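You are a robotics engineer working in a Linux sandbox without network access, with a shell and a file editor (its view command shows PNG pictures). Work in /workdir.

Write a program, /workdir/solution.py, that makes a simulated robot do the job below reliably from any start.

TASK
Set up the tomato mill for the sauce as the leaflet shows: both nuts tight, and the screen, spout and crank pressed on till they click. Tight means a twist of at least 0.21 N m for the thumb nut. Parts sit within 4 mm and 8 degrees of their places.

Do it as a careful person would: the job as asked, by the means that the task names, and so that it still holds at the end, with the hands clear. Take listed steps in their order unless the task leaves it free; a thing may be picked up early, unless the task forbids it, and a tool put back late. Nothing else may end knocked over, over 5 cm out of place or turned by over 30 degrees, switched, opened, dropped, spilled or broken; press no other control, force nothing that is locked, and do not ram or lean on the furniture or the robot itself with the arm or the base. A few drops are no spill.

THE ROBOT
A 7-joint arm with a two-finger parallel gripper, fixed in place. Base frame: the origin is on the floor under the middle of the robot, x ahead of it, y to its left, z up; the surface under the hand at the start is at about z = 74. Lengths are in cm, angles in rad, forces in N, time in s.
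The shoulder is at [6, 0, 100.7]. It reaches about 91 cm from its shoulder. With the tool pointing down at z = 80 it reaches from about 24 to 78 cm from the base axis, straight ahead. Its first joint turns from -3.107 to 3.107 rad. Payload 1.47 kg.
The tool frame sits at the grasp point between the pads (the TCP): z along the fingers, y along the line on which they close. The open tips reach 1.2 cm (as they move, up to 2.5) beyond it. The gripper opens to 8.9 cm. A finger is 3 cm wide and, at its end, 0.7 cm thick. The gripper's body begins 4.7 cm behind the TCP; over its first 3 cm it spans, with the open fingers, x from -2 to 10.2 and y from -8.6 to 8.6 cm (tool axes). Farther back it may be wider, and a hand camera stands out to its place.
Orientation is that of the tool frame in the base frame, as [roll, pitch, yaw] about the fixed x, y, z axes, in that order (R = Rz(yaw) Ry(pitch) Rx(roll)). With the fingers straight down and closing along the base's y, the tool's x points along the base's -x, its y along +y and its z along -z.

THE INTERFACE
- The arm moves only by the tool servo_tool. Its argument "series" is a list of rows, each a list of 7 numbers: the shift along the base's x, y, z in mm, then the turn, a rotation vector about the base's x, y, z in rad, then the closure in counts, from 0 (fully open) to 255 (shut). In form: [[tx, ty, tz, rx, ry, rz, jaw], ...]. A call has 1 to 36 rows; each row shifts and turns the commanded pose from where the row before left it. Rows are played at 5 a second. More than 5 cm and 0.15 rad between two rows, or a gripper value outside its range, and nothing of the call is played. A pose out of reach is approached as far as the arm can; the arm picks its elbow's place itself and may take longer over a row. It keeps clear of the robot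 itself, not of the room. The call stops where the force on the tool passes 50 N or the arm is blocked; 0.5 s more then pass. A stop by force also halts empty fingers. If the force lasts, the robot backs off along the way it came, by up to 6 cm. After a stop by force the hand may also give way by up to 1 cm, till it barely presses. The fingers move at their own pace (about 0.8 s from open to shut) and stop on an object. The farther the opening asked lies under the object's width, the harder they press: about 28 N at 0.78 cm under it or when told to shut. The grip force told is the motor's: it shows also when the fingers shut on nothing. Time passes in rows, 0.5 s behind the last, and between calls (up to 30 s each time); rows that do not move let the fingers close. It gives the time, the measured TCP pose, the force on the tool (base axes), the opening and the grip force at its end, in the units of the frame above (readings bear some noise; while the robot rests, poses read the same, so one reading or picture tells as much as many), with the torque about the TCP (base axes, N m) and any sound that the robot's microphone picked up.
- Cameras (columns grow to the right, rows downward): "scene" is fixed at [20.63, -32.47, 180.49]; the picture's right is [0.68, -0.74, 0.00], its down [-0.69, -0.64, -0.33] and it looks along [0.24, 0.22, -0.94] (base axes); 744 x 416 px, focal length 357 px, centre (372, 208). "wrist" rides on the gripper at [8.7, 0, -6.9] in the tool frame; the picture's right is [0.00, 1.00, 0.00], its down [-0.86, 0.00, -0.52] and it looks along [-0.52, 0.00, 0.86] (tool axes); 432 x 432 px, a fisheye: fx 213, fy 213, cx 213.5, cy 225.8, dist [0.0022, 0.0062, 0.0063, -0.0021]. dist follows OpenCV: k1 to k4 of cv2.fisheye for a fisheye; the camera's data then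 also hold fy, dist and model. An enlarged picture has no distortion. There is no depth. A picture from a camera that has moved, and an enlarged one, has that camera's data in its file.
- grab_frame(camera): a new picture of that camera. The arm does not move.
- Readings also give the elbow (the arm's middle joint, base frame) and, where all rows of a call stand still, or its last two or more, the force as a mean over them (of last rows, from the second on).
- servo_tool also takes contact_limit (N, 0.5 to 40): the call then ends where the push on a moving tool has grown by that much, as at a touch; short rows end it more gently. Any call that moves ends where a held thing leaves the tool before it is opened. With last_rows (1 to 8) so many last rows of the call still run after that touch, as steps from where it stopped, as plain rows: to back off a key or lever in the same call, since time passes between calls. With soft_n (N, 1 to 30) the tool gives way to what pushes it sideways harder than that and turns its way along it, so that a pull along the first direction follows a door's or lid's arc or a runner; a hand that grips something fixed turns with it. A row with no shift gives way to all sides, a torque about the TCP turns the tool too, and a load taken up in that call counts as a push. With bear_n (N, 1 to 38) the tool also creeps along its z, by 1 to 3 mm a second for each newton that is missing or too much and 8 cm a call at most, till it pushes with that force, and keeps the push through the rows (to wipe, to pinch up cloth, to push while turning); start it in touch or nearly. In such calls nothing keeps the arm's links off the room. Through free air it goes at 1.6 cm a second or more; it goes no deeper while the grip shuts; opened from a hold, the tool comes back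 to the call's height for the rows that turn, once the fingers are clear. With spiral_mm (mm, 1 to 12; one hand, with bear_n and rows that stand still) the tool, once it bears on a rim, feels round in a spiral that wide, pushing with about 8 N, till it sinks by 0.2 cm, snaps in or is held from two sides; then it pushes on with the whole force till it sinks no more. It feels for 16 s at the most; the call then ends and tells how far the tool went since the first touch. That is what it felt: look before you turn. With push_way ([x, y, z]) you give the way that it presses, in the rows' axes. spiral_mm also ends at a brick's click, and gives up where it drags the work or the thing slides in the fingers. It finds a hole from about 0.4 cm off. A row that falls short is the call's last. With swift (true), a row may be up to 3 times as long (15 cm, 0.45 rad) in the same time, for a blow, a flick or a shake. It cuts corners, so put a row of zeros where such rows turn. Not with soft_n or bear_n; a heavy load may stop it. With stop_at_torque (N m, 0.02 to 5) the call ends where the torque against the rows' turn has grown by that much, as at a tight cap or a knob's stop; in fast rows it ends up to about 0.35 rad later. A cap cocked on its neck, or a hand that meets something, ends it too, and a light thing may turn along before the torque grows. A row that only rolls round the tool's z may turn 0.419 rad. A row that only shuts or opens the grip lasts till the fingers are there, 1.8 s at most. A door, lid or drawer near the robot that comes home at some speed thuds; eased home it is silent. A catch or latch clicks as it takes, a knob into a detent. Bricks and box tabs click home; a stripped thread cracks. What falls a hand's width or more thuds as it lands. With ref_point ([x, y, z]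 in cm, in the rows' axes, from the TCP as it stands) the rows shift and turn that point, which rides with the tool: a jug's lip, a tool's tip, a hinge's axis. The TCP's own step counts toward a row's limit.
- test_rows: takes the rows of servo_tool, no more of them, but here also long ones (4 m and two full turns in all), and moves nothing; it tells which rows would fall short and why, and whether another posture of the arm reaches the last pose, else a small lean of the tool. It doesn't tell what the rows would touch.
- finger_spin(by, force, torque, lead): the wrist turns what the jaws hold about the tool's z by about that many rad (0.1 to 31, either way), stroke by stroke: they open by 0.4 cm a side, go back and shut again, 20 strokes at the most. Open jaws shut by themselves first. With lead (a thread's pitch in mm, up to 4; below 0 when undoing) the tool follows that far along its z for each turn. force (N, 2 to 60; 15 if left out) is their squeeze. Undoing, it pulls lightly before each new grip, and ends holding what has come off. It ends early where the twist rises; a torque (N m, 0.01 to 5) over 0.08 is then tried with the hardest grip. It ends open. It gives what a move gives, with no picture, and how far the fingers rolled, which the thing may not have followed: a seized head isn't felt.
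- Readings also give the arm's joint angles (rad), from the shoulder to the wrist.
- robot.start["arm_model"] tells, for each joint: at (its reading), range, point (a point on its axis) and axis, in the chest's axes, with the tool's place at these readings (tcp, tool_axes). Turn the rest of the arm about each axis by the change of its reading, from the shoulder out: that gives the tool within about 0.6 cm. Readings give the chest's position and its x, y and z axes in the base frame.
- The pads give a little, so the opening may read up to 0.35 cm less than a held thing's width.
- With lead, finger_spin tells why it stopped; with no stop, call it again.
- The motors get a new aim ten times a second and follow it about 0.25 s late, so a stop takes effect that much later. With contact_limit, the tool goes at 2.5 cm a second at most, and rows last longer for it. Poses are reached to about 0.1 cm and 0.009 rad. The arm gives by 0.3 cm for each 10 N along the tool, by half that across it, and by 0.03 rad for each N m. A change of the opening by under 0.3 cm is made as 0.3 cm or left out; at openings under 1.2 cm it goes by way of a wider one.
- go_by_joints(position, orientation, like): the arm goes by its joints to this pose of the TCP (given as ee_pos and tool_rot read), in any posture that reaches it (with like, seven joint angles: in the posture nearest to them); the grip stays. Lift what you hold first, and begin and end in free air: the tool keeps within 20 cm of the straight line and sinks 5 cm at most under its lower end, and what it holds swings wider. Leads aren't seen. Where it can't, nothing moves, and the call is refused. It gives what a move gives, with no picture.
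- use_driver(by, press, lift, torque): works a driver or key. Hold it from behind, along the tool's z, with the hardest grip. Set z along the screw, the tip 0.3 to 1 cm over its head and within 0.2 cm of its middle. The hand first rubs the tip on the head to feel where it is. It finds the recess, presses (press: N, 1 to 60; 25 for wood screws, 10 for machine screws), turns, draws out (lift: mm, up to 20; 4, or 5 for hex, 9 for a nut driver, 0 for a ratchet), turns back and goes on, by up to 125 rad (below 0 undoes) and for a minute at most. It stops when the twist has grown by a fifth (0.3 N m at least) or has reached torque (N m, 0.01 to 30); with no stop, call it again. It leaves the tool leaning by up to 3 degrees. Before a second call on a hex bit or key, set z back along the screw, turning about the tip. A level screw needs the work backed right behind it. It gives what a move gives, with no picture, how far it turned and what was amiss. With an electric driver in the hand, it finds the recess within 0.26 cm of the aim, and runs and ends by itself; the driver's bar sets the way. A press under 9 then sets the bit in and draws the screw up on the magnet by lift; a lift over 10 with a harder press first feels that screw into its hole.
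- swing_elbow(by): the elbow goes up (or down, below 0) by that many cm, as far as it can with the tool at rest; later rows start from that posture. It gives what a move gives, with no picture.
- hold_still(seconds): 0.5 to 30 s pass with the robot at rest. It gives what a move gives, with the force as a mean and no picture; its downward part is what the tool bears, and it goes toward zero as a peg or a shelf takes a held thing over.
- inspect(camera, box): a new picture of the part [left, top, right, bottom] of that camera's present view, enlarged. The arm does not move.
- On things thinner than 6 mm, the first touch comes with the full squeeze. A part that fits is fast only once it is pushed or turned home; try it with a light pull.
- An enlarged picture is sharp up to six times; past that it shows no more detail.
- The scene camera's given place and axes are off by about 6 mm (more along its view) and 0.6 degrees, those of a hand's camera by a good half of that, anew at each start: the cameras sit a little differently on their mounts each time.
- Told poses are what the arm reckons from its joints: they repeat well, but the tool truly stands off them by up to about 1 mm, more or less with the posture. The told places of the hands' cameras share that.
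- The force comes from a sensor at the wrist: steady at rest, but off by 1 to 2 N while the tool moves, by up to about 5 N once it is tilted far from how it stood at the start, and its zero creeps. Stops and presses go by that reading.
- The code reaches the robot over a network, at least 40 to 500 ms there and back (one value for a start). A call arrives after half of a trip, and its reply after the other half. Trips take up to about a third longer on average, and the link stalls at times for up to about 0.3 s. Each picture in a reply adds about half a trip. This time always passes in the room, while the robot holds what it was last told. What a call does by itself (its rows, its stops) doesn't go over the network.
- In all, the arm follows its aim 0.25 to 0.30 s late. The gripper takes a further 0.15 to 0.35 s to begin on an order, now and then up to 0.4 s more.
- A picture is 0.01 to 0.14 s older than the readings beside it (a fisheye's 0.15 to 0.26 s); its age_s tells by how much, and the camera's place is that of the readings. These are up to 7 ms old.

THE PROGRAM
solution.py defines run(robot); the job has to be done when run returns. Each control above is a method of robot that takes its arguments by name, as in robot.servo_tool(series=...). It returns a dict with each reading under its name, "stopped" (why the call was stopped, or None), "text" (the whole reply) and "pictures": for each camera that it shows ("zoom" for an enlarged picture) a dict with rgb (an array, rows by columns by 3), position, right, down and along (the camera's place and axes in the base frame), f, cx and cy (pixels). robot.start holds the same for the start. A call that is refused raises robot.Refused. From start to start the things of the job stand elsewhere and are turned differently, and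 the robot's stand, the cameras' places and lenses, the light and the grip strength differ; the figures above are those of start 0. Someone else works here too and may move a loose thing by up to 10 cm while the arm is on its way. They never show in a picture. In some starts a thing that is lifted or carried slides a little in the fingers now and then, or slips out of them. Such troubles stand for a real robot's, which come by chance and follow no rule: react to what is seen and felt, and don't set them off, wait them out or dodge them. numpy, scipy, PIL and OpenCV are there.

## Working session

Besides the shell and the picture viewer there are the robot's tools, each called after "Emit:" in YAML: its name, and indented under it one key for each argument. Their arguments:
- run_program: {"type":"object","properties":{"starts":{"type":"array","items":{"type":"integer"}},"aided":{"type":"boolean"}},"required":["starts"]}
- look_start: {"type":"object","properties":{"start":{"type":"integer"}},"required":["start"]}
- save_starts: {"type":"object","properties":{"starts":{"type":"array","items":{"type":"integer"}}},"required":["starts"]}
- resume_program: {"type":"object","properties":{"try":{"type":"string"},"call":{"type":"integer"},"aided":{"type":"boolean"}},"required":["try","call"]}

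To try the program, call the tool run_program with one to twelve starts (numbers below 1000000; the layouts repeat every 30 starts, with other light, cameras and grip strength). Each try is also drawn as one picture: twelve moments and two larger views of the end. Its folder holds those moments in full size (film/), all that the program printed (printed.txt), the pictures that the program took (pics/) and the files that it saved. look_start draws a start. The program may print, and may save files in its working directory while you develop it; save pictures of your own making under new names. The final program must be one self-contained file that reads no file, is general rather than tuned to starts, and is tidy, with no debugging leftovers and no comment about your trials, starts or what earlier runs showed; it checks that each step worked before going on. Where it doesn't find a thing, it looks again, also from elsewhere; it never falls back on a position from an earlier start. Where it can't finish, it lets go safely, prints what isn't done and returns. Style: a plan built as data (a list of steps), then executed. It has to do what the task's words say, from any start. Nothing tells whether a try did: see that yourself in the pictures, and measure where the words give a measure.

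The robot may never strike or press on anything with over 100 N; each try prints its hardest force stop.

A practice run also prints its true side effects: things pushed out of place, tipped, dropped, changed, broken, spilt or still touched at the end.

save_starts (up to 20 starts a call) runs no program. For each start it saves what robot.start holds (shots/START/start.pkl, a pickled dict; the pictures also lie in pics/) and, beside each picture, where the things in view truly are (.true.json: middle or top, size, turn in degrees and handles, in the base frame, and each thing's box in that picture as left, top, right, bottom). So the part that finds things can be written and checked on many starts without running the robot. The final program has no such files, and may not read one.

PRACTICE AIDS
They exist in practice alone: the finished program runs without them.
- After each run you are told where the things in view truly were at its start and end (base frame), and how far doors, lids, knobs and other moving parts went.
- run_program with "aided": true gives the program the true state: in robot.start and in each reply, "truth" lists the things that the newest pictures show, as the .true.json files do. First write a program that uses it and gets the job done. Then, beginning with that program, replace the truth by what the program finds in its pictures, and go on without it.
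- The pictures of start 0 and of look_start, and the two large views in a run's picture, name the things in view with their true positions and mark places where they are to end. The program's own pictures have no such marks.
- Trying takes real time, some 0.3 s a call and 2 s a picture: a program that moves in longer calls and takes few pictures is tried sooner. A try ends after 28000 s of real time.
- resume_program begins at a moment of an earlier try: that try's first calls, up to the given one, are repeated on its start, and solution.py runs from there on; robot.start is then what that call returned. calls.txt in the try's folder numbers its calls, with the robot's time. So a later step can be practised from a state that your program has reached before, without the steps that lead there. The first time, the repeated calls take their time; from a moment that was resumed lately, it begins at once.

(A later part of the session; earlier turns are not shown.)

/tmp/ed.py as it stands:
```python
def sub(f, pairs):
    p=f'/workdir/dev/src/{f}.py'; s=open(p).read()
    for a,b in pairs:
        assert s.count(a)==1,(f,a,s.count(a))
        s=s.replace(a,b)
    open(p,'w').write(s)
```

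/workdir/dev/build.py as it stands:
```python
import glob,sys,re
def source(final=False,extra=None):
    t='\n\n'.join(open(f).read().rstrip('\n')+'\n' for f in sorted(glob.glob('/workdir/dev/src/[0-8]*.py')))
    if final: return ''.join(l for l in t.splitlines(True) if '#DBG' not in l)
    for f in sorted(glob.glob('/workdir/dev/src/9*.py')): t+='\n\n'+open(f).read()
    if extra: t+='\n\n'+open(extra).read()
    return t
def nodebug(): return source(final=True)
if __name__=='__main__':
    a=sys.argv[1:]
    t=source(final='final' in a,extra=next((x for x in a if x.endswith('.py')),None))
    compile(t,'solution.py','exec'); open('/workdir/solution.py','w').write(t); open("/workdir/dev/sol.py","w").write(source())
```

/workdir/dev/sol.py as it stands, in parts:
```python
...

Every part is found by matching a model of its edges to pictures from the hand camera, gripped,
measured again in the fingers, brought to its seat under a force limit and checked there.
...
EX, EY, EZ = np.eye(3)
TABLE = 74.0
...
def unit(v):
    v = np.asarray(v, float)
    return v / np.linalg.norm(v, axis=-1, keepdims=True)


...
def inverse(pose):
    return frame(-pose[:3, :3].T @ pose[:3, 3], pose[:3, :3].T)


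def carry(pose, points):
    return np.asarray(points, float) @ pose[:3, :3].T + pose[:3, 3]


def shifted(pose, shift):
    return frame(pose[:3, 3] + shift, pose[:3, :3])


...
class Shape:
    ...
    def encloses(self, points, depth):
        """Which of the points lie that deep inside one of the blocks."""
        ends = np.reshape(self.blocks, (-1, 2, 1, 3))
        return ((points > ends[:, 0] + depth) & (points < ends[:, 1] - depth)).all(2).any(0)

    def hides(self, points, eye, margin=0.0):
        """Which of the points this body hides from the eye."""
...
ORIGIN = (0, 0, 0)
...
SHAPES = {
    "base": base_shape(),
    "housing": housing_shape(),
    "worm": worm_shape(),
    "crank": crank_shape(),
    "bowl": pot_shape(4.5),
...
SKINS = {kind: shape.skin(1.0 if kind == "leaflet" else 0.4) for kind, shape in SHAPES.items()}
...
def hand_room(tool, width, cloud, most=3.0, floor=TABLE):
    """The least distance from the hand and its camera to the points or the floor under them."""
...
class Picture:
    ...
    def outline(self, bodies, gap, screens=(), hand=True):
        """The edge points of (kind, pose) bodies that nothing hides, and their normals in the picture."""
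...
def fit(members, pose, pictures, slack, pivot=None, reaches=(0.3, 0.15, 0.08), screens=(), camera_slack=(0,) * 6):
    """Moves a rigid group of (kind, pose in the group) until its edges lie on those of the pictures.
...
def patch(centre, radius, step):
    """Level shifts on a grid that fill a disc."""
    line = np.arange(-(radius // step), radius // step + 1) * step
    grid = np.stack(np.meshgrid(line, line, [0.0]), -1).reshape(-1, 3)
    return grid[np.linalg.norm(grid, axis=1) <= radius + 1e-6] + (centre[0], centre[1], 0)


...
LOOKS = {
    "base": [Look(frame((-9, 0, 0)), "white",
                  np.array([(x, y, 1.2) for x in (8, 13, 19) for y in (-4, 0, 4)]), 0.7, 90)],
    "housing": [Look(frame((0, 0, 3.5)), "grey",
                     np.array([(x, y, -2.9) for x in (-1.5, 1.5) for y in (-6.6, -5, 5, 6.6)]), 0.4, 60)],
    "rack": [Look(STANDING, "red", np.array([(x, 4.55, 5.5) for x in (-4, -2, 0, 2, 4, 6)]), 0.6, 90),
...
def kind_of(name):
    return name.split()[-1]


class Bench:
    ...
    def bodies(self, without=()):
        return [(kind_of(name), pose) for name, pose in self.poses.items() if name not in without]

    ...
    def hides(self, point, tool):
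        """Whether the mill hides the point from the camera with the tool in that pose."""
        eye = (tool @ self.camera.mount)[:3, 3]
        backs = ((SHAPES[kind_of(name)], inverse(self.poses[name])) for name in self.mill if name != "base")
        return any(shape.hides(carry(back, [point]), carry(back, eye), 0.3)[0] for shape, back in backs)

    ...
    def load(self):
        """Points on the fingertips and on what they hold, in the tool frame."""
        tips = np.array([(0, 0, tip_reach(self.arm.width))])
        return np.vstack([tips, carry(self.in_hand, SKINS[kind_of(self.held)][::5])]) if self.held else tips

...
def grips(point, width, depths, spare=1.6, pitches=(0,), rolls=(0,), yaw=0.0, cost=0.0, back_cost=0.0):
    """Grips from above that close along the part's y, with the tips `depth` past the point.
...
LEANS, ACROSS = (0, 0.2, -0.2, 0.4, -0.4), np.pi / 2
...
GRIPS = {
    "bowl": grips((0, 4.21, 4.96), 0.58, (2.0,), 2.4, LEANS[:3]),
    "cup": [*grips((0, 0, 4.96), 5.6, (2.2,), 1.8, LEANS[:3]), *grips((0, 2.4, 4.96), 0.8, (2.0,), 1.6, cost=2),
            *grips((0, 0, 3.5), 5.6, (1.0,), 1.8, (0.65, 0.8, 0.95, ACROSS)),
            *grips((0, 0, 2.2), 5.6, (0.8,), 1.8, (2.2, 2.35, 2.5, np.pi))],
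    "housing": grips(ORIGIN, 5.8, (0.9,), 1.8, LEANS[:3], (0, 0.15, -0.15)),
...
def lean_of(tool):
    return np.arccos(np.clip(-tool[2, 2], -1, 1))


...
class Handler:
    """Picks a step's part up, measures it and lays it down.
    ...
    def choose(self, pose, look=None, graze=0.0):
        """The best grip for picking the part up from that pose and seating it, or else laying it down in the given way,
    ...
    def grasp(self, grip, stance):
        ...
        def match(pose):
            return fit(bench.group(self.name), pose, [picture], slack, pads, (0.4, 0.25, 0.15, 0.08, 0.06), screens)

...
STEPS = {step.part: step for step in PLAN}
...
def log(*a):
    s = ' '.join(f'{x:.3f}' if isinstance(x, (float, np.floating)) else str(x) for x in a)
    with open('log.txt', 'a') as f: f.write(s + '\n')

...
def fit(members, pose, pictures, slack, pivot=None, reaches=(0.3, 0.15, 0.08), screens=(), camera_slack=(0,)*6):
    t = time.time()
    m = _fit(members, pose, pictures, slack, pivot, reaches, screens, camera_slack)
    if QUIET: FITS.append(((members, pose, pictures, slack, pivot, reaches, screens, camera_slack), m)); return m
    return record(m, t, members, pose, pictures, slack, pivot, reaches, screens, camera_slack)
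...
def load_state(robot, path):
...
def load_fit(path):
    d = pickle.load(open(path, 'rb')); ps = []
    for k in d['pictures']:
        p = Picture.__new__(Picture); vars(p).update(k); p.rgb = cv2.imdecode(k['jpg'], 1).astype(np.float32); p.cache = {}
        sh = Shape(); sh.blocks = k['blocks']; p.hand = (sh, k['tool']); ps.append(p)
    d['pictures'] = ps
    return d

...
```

```bash
cd /workdir/dev; sed -n 83,86p src/2_models.py; cat > /tmp/b125.py <<'E'
import sys, os, glob
os.chdir('/tmp')
exec(open('/workdir/dev/sol.py').read())
np.set_printoptions(precision=2, suppress=True, linewidth=200)
def hid(kind, pose, screens, pictures):
    points = carry(pose, SKINS[kind][::2])
    backs = [(SHAPES[k], inverse(o)) for k, o in screens]
    return np.array([np.any([s.hides(carry(b, points), carry(b, p.eye)) for s, b in backs], 0).mean() for p in pictures])
def outl(kind, pose, screens, pictures):
    seen, whole = (sum(len(p.outline([(kind, pose)], 0.3, s)[0]) for p in pictures) for s in (screens, ()))
    return seen / max(whole, 1)
import re
for f in sorted(glob.glob('/workdir/runs/0[4-6]*/log.txt')):
    for line in open(f):
        m = re.match(r' fit(\d+) (\w+) share (\S+)', line)
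        if m and float(m[3]) > (0.38 if m[2] == 'pusher' else 0.5) and m[2] in GRIPS:
            path = f.replace('log.txt', 'fits/%03d.pkl' % int(m[1]))
            if not os.path.exists(path): continue
            d = pickle.load(open(path, 'rb'))
            if len(d['reaches']) != 5 or d['reaches'][0] != 0.9 or d['slack'][2] < 0.4: continue
            d = load_fit(path)
            if not d['screens']: continue
            h = hid(m[2], d['out'], d['screens'], d['pictures'])
            if h.mean() > 0.25: print(f.split('/')[-2], m[1], m[2], m[3], h, round(outl(m[2], d['out'], d['screens'], d['pictures']), 2), d['out'][:3, 3])
E
timeout 550 python3 /tmp/b125.py 2>&1 | tail -90
```

```text
    "pusher": Shape().lathe(ORIGIN, EZ, [
        (0, 0, ""), (0, 1.43, "o-"), (2.4, 1.43, ""), (2.4, 2.1, "o"), (3.0, 2.1, "o"), (3.0, 1.19, "-"),
        (10.3, 1.22, ""), (10.82, 0.9, "o"), (10.82, 0, "")]),
    "nut": Shape().lathe(ORIGIN, EZ, [
051_start1008 23 cup 0.58 [0.52 0.89] 0.37 [46.33 33.58 74.79]
051_start1008 24 cup 0.63 [0.73 0.68] 0.38 [50.51 18.16 74.53]
057_start1000 2 nut 0.57 [0.77 0.99] 0.32 [46.54  7.35 75.31]
058_start1004 3 bush 0.58 [0. 1.] 0.5 [30.89 48.37 74.86]
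058_start1004 5 bush 0.59 [0. 1.] 0.52 [30.86 48.42 75.03]
058_start1004 7 bush 0.81 [0.   0.99] 0.5 [30.69 48.57 75.05]
058_start1004 10 bush 0.57 [0. 1.] 0.5 [31.02 48.24 74.24]
058_start1004 12 bush 0.78 [0.   0.99] 0.51 [30.66 48.62 75.27]
059_start1001 2 nut 0.51 [0.6  0.37] 0.45 [43.32 47.24 76.19]
060_start1013 54 nut 0.77 [0.91 0.7 ] 0.38 [15.64 41.17 73.41]
060_start1016 46 nut 0.61 [1.   0.97] 0.03 [55.13 25.45 74.33]
060_start1016 49 nut 0.80 [0.69 0.55] 0.41 [77.82 19.05 79.08]
060_start1016 59 nut 0.55 [0.36 0.36] 0.94 [55.69 26.01 74.36]
060_start1016 62 nut 0.64 [0.77 0.97] 0.35 [72.66 22.3  79.02]
060_start1016 65 nut 0.55 [0.76 1.  ] 0.15 [64.49 26.98 74.69]
060_start1016 73 nut 0.61 [0.89 0.81] 0.41 [55.29 25.79 75.46]
060_start1016 74 nut 0.77 [1.   0.97] 0.06 [70.2  22.68 77.04]
060_start1016 76 nut 0.53 [0.76 0.85] 0.35 [55.95 30.25 74.22]
060_start1016 77 nut 0.81 [0.62 0.48] 0.43 [77.74 19.06 79.1 ]
060_start1016 89 nut 0.74 [0.64 0.64] 0.66 [55.32 26.2  73.5 ]
060_start1016 90 nut 0.64 [1.   0.97] 0.07 [70.39 22.42 77.59]
060_start1016 93 nut 0.72 [1.   0.99] 0.04 [78.82 19.52 76.22]
060_start1016 102 nut 0.91 [0.66 0.66] 0.61 [55.13 26.28 73.42]
060_start1016 105 nut 0.78 [0.63 0.52] 0.4 [78.52 20.12 78.62]
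060_start1016 113 nut 0.68 [0.67 0.64] 0.56 [55.35 25.92 73.41]
060_start1016 117 nut 0.64 [0.79 0.91] 0.34 [74.3  21.15 78.9 ]
060_start1016 119 nut 0.55 [0.74 0.83] 0.31 [73.61 22.42 78.84]
060_start1016 120 nut 0.63 [0.85 0.85] 0.25 [71.12 22.2  79.37]
060_start1016 124 nut 0.58 [0.76 0.76] 0.37 [71.38 22.12 79.55]
060_start1016 125 nut 0.73 [0.77 0.87] 0.29 [73.59 22.36 78.43]
060_start1016 133 nut 0.93 [0.66 0.66] 0.56 [55.28 26.02 73.45]
060_start1019 57 nut 0.53 [0.13 0.77] 0.6 [57.8   7.63 80.27]
060_start1019 59 nut 0.59 [0.59 0.75] 0.49 [58.21  7.07 82.03]
060_start1019 60 nut 0.58 [0.8  0.82] 0.35 [58.81  7.46 83.47]
060_start1019 62 nut 0.57 [0.88 0.94] 0.28 [46.57  4.26 78.04]
060_start1021 109 spout 0.91 [0.99 0.85] 0.15 [49.97 34.28 73.17]
060_start1021 110 spout 0.69 [0.53 0.54] 0.11 [63.55  9.65 71.37]
060_start1021 117 spout 0.52 [0.94 0.92] 0.18 [37.95 38.29 71.13]
060_start1021 118 spout 0.67 [0.53 0.54] 0.11 [63.39  9.54 71.36]
060_start1021 133 spout 0.64 [0.46] 0.56 [76.72 61.86 75.92]
060_start1021 142 spout 0.60 [0.39] 0.55 [69.59 55.8  81.09]
060_start1021 145 spout 0.76 [0.63] 0.42 [71.73 59.61 80.09]
060_start1021 148 spout 0.61 [0.77] 0.52 [62.63 60.45 80.83]
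060_start1021 149 spout 0.56 [0.74] 0.35 [62.07 61.   81.37]
060_start1021 150 spout 0.58 [0.81] 0.29 [61.97 61.02 80.9 ]
060_start1021 161 spout 0.84 [0.97 0.83] 0.16 [50.12 34.21 73.29]
060_start1021 162 spout 0.62 [0.52 0.52] 0.14 [63.66  9.95 71.47]
060_start1021 165 spout 0.59 [0.95 0.92] 0.17 [37.65 38.42 71.1 ]
060_start1021 168 spout 0.57 [0.58 0.58] 0.11 [61.26 10.51 72.2 ]
060_start1021 178 spout 0.55 [0.28] 0.74 [59.83 53.28 76.48]
060_start1021 180 spout 0.54 [0.26] 1.0 [63.95 54.25 75.95]
060_start1021 184 spout 0.57 [0.77] 0.16 [62.23 58.38 76.26]
060_start1021 185 spout 0.60 [0.31] 0.72 [59.97 53.22 76.27]
060_start1021 186 spout 0.63 [0.26] 0.74 [59.78 53.35 76.81]
060_start1022 56 pusher 0.43 [0.56 0.54 0.63 0.59] 0.5 [56.73 22.21 84.06]
060_start1022 57 pusher 0.39 [0.54 0.62] 0.49 [56.46 22.19 84.1 ]
060_start1022 58 pusher 0.41 [0.37 0.41] 0.79 [56.12 23.48 85.63]
060_start1022 59 pusher 0.41 [0.52 0.61] 0.51 [56.45 22.15 84.11]
060_start1022 62 housing 0.66 [0.31 0.28] 0.96 [57.11 20.77 78.13]
060_start1022 64 housing 0.66 [0.31 0.28] 0.96 [57.12 20.74 78.16]
060_start1022 66 housing 0.65 [0.31 0.28] 0.96 [57.11 20.75 78.18]
060_start1022 68 housing 0.65 [0.31 0.28] 0.96 [57.12 20.76 78.18]
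060_start1022 70 housing 0.62 [0.31 0.28] 0.95 [57.12 20.76 78.15]
060_start1022 72 pusher 0.40 [0.53 0.62] 0.49 [56.53 22.19 84.13]
060_start1022 75 housing 0.66 [0.3  0.27] 0.96 [57.13 20.75 78.14]
060_start1022 77 housing 0.61 [0.3  0.28] 0.96 [57.12 20.78 78.17]
060_start1022 79 housing 0.63 [0.3  0.28] 0.96 [57.11 20.77 78.12]
067_start125 115 pusher 0.44 [0.  0.4 0.  1. ] 0.61 [58.91 -6.24 91.64]
067_start125 117 pusher 0.59 [0.79 0.78] 0.31 [53.16  5.29 92.09]
067_start125 119 pusher 0.55 [0.79 0.79] 0.32 [53.14  5.41 92.1 ]
067_start125 121 pusher 0.50 [0.82 0.84] 0.35 [53.    4.6  91.67]
067_start125 123 pusher 0.61 [0.88 0.88] 0.27 [52.93  4.87 90.8 ]
067_start125 124 pusher 0.48 [0.77 1.   0.74 1.  ] 0.16 [55.76 -6.66 80.26]
067_start125 125 pusher 0.57 [0.89 0.88] 0.28 [52.86  4.86 90.61]
067_start125 127 pusher 0.61 [0.88 0.88] 0.27 [52.89  4.86 90.81]
067_start125 128 pusher 0.45 [0.69 0.78 0.77 0.77] 0.36 [53.15  4.95 92.35]
067_start125 129 pusher 0.59 [0.88 0.88] 0.28 [52.94  4.77 90.67]
067_start125 130 pusher 0.57 [0.88 0.87] 0.27 [52.87  4.81 90.66]
067_start125 132 pusher 0.59 [0.88 0.88] 0.27 [52.87  4.88 90.7 ]
067_start125 133 pusher 0.48 [0.7  0.77 0.76 0.77] 0.36 [53.13  4.96 92.38]
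067_start125 134 pusher 0.58 [0.88 0.88] 0.27 [52.91  4.85 90.68]
067_start125 136 pusher 0.62 [0.88 0.88] 0.27 [52.89  4.87 90.77]
067_start125 137 pusher 0.44 [0.7  0.77 0.77 0.76] 0.36 [53.13  4.94 92.37]
067_start125 138 pusher 0.59 [0.89 0.88] 0.28 [52.92  4.79 90.65]
067_start125 139 pusher 0.58 [0.89 0.88] 0.29 [52.86  4.85 90.65]
067_start125 140 pusher 0.58 [0.88 0.87] 0.28 [52.93  4.85 90.7 ]
067_start125 142 pusher 0.62 [0.88 0.87] 0.27 [52.96  4.88 90.85]
067_start125 143 pusher 0.47 [0.68 0.76 0.76 0.75] 0.37 [53.08  5.04 92.4 ]
067_start125 144 pusher 0.56 [0.88 0.87] 0.29 [52.84  4.92 90.77]
067_start125 146 pusher 0.66 [0.89 0.88] 0.24 [52.99  4.78 90.83]
```

```bash
cd /workdir/dev; diff -rq src src_066; python3 - <<'E'
import sys; sys.path.insert(0,'/tmp')
from ed import sub
sub('5_bench', [
('''        body = kind_of(name), pose
        points = carry(pose, SKINS[body[0]])
        seen, whole = (sum(len(picture.outline([body], 0.3, screens)[0]) for picture in pictures)
                       for screens in (self.bodies([name]), ()))
        gaps, height = cKDTree(self.cloud([name])).query(points)[0], points[:, 2].min() - TABLE
        sunk = any(SHAPES[kind].encloses(carry(inverse(other), points), 0.3).mean() > 0.1
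                   for kind, other in self.bodies([name]))
        return (seen > 0.3 * whole and min(height, gaps.min()) < 0.8 and height > -0.8 and not sunk
                and np.mean(gaps < 0.3) < 0.7)
''', '''        points = carry(pose, SKINS[kind_of(name)])
        backs = [(SHAPES[kind], inverse(other)) for kind, other in self.bodies([name])]
        hidden = min(np.any([shape.hides(carry(back, points), carry(back, picture.eye)) for shape, back in backs], 0).mean()
                     for picture in pictures)
        sunk = max(shape.encloses(carry(back, points), 0.3).mean() for shape, back in backs)
        gaps, height = cKDTree(self.cloud([name])).query(points)[0], points[:, 2].min() - TABLE
        return (hidden < 0.6 and sunk < 0.1 and min(height, gaps.min()) < 0.8 and height > -0.8
                and np.mean(gaps < 0.3) < 0.7)
''')])
sub('6_survey', [
('''    """Tells which places lie on the work area and are not taken by a known thing that reaches over the level."""
    cloud = bench.cloud()
''', '''    """Tells which places lie on the work area and are not taken by a known thing that reaches over the level.
    A crank on the mill hangs clear of the table."""
    cloud = bench.cloud(bench.mill & {"crank"})
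''')])
sub('7_grip', [
('''(0.85, 1.0)), *grips((0, 0, 6), 2.38, (0.5,), 1.6, (ACROSS,))],''',
 '''(0.85, 1.0)), *grips((0, 0, 6), 2.38, (0.5,), 1.6, (ACROSS,)),
               *grips((0, 0, 0.7), 2.86, (0.5,), 1.6, (ACROSS, 1.9), cost=4),
               *grips((0, 0, 10), 2.38, (0.4,), 1.6, (ACROSS, 1.25), cost=4)],''')])
sub('8_work', [
('''    def take(self, grip, stance):
        """Grasps the part and lifts it, or draws it off the mill."""
        bench, arm = self.bench, self.arm
        mounted = self.name in bench.mill
        self.grasp(grip, stance)
        tool = arm.aim
        out = (self.left - self.step.run) * self.way if mounted else 6 * unit(EZ - tool[:3, 2])
        if not arm.line(shifted(tool, out), 0.5, contact_limit=15) and bench.holding:
            arm.line(tool, 0.5, contact_limit=4)
            bench.held = None
''', '''    def ways_up(self, rise):
        """The shifts that lift the held part: first out from under the mill, if that hangs over it."""
        bench, points = self.bench, self.points(self.kind, self.part)
        cloud = np.vstack([carry(bench.poses[name], SKINS[kind_of(name)]) for name in bench.mill])
        roof, others = cKDTree(cloud[cloud[:, 2] > points[:, 2].max() - 1]), cKDTree(bench.cloud([self.name]))

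        def gap(tree, first, last):
            return min(tree.query(points + shift, distance_upper_bound=1)[0].min() for shift in np.linspace(first, last, 12))

        if gap(roof, rise / 12, rise) < 0.3:
            for shift in sorted(patch(ORIGIN, 10, 1) + 0.3 * EZ, key=np.linalg.norm):
                if (gap(roof, shift, shift + rise) > 0.8 and gap(others, shift / 4, shift) > 0.3
                        and hand_room(shifted(self.arm.aim, shift), self.arm.width, others.data) > 0.3):
                    return [shift, shift + rise]
        return [rise]

    def take(self, grip, stance):
        """Grasps the part and lifts it, or draws it off the mill."""
        bench, arm = self.bench, self.arm
        mounted = self.name in bench.mill
        self.grasp(grip, stance)
        tool = arm.aim
        outs = [(self.left - self.step.run) * self.way] if mounted else self.ways_up(6 * unit(EZ - tool[:3, 2]))
        if not all(arm.line(shifted(tool, out), 0.5, contact_limit=15) for out in outs) and bench.holding:
            arm.line(tool, 0.5, contact_limit=4)
            bench.held = None
''')])
E
python3 build.py; cat > /tmp/c125.py <<'E'
import sys, os
os.chdir('/tmp')
exec(open('/workdir/dev/sol.py').read())
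np.set_printoptions(precision=2, suppress=True, linewidth=200)
R='/workdir/runs/067_start125/'
b = load_state(None, R+'state_r564.pkl')
pose = pickle.load(open('/tmp/p125.pkl','rb')); b.poses['pusher']=pose
h = Handler(b, STEPS['pusher'])
print('direct', h.choose(pose))
for look in LOOKS['pusher']:
    c = h.choose(pose, look)
    print(c and (GRIPS['pusher'].index(c[0]), c[1].cost, c[1].path[-1][:3,3], lean_of(c[1].path[-1])))
    if c:
        tool=c[1].path[-1]; b.arm.aim=tool
        t=time.time(); print(h.ways_up(6*unit(EZ-tool[:3,2])), time.time()-t)
E
python3 /tmp/c125.py
```

```text
direct (Grip(tool=array([[ 0.54,  0.  , -0.84,  1.84],
       [ 0.  , -1.  ,  0.  ,  0.  ],
       [-0.84,  0.  , -0.54,  9.68],
       [ 0.  ,  0.  ,  0.  ,  1.  ]]), width=2.38, opening=4.38, cost=3.0), Stance(path=[array([[ 0.74,  0.23,  0.63, 37.39],
       [ 0.24, -0.97,  0.07, 15.76],
       [ 0.63,  0.1 , -0.77, 89.  ],
       [ 0.  ,  0.  ,  0.  ,  1.  ]]), array([[ 0.74,  0.23,  0.63, 44.55],
       [ 0.24, -0.97,  0.07, 16.53],
       [ 0.63,  0.1 , -0.77, 80.28],
       [ 0.  ,  0.  ,  0.  ,  1.  ]]), array([[ 0.74,  0.23,  0.63, 46.13],
       [ 0.24, -0.97,  0.07, 16.7 ],
       [ 0.63,  0.1 , -0.77, 78.35],
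       [ 0.  ,  0.  ,  0.  ,  1.  ]]), array([[ 0.74,  0.23,  0.63, 47.08],
       [ 0.24, -0.97,  0.07, 16.8 ],
       [ 0.63,  0.1 , -0.77, 77.19],
       [ 0.  ,  0.  ,  0.  ,  1.  ]])], postures=[array([ 0.7 , -0.57, -0.31,  2.95, -1.44,  0.34,  1.44]), array([ 0.57,  0.23, -0.18,  2.46, -2.51,  0.25,  2.62])], cost=np.float64(5.403322339857685)))
(8, np.float64(5.403322339857685), array([47.08, 16.8 , 77.19]), np.float64(0.689738971610721))
[array([-2. ,  5. ,  0.3]), array([-4.02,  4.78,  5.95])] 0.17205071449279785
(8, np.float64(5.403322339857685), array([47.08, 16.8 , 77.19]), np.float64(0.689738971610721))
[array([-2. ,  5. ,  0.3]), array([-4.02,  4.78,  5.95])] 0.17322564125061035
```

```bash
cd /workdir/dev; python3 - <<'E'
import sys; sys.path.insert(0,'/tmp')
from ed import sub
sub('8_work', [
('''        bench, points = self.bench, self.points(self.kind, self.part)
        cloud = np.vstack(''', '''        bench, points, hop = self.bench, self.points(self.kind, self.part), 0.5 * EZ
        cloud = np.vstack('''),
('''            return min(tree.query(points + shift, distance_upper_bound=1)[0].min() for shift in np.linspace(first, last, 12))

        if gap(roof, rise / 12, rise) < 0.3:
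            for shift in sorted(patch(ORIGIN, 10, 1) + 0.3 * EZ, key=np.linalg.norm):
                if (gap(roof, shift, shift + rise) > 0.8 and gap(others, shift / 4, shift) > 0.3
                        and hand_room(shifted(self.arm.aim, shift), self.arm.width, others.data) > 0.3):
                    return [shift, shift + rise]
''', '''            return tree.query(points + np.linspace(first, last, 12)[:, None], distance_upper_bound=1)[0].min()

        if gap(roof, hop, rise) < 0.3:
            for shift in sorted(patch(ORIGIN, 10, 1) + hop, key=np.linalg.norm):
                if (gap(roof, shift, shift + rise) > 0.8 and gap(others, hop, shift) > 0.3
                        and hand_room(shifted(self.arm.aim, shift), self.arm.width, others.data) > 0.3):
                    return [hop, shift, shift + rise]
''')])
sub('5_bench', [('''        hidden = min(np.any([shape.hides(carry(back, points), carry(back, picture.eye)) for shape, back in backs], 0).mean()
                     for picture in pictures)
''','''        hidden = min(np.any([shape.hides(carry(back, points), carry(back, eye)) for shape, back in backs], 0).mean()
                     for eye in (picture.eye for picture in pictures))
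''')])
E
python3 build.py; python3 /tmp/c125.py | tail -4; ./mkk "067_start125:t507:11:12"; cat x5.py; awk 'length>120' src/[0-8]*.py | grep -v DBG
```

```text
(8, np.float64(5.403322339857685), array([47.08, 16.8 , 77.19]), np.float64(0.689738971610721))
[array([0. , 0. , 0.5]), array([-2. ,  5. ,  0.5]), array([-4.02,  4.78,  6.15])] 0.1611325740814209
(8, np.float64(5.403322339857685), array([47.08, 16.8 , 77.19]), np.float64(0.689738971610721))
[array([0. , 0. , 0.5]), array([-2. ,  5. ,  0.5]), array([-4.02,  4.78,  6.15])] 0.15752530097961426
067_start125 == state t507 at call 507
def run(robot):
    b = load_state(robot, STATE); fitters = {}
    try:
        for i, step in list(enumerate(PLAN))[FIRST:LAST]:
            save_state(b, i); log('== step', step.part)
            f = fitters[step.part] = Fitter(b, step)
            carry_out(f, (lambda: f.fail('resumed')) if i == FIRST and '_t' in STATE else f.attempt)
        if LAST == 12:
            save_state(b, 12); log('== review')
            for name in TO_REVIEW:
                f = fitters.get(name) or Fitter(b, STEPS[name]); f.tight = True
                carry_out(f, f.review)
        log('ALL DONE')
    except (Trouble, Hopeless) as t:
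        give_up(b); print(t)
    "crank": [*(grip for lean, down, depths in ((1.05, 3.5, (0.7, 0.1)), (0.92, 3.8, (0.7, 0)), (0.79, 4.15, (0.7, -0.1)),
```

Emit:
resume_program:
  try: "067_start125"
  call: 507

```text
start 125: the program ran to its end; ended at 1788 s after 378 calls; force stops 0; side effects: none; picture: runs/068_start125/film.png
truly, at the start (base frame, cm): mill housing middle [47.0, 26.6, 78.3], turned -46.0 degrees; mill worm middle [70.0, -30.1, 79.0], turned -22.0 degrees; spacer bush middle [29.8, 25.2, 77.0], turned -104.0 degrees; hopper middle [48.6, -42.0, 77.7], turned -75.0 degrees; tomato pusher middle [60.3, 24.0, 79.4], turned -61.0 degrees; pulp bowl middle [43.3, -17.6, 76.5], turned 30.0 degrees; skin cup middle [39.0, -0.2, 76.5], turned -134.0 degrees; thumb nut middle [57.6, 16.8, 75.0], turned 166.0 degrees; thumb nut middle [42.3, 14.6, 75.0], turned -158.0 degrees; cone screen middle [60.5, -27.8, 79.1], turned 79.0 degrees; skin spout middle [63.8, -39.3, 79.0], turned 94.0 degrees; mill crank middle [30.1, 33.8, 77.1], turned -1.0 degrees
truly, at the end (base frame, cm): mill housing middle [52.7, 5.9, 87.4], turned 19.0 degrees; spacer bush middle [51.0, 11.8, 86.5], turned -163.0 degrees; hopper middle [52.9, 4.9, 94.0], turned -28.0 degrees; tomato pusher middle [53.0, 4.9, 95.1], turned 131.0 degrees; pulp bowl middle [55.3, -3.5, 77.9], turned 47.0 degrees; skin cup middle [57.8, -12.8, 77.9], turned -179.0 degrees; thumb nut middle [47.3, 3.3, 84.7], turned -14.0 degrees; thumb nut middle [58.5, 6.4, 84.7], turned -176.0 degrees; cone screen middle [55.3, -3.8, 86.6], turned 16.0 degrees; skin spout middle [57.2, -10.6, 86.6], turned -167.0 degrees; mill crank middle [49.7, 16.5, 83.1], turned -18.0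 degrees; crank rest middle [30.0, 31.4, 75.2], turned -91.0 degrees
pusher: resumed
pusher: the pusher does not go in
```

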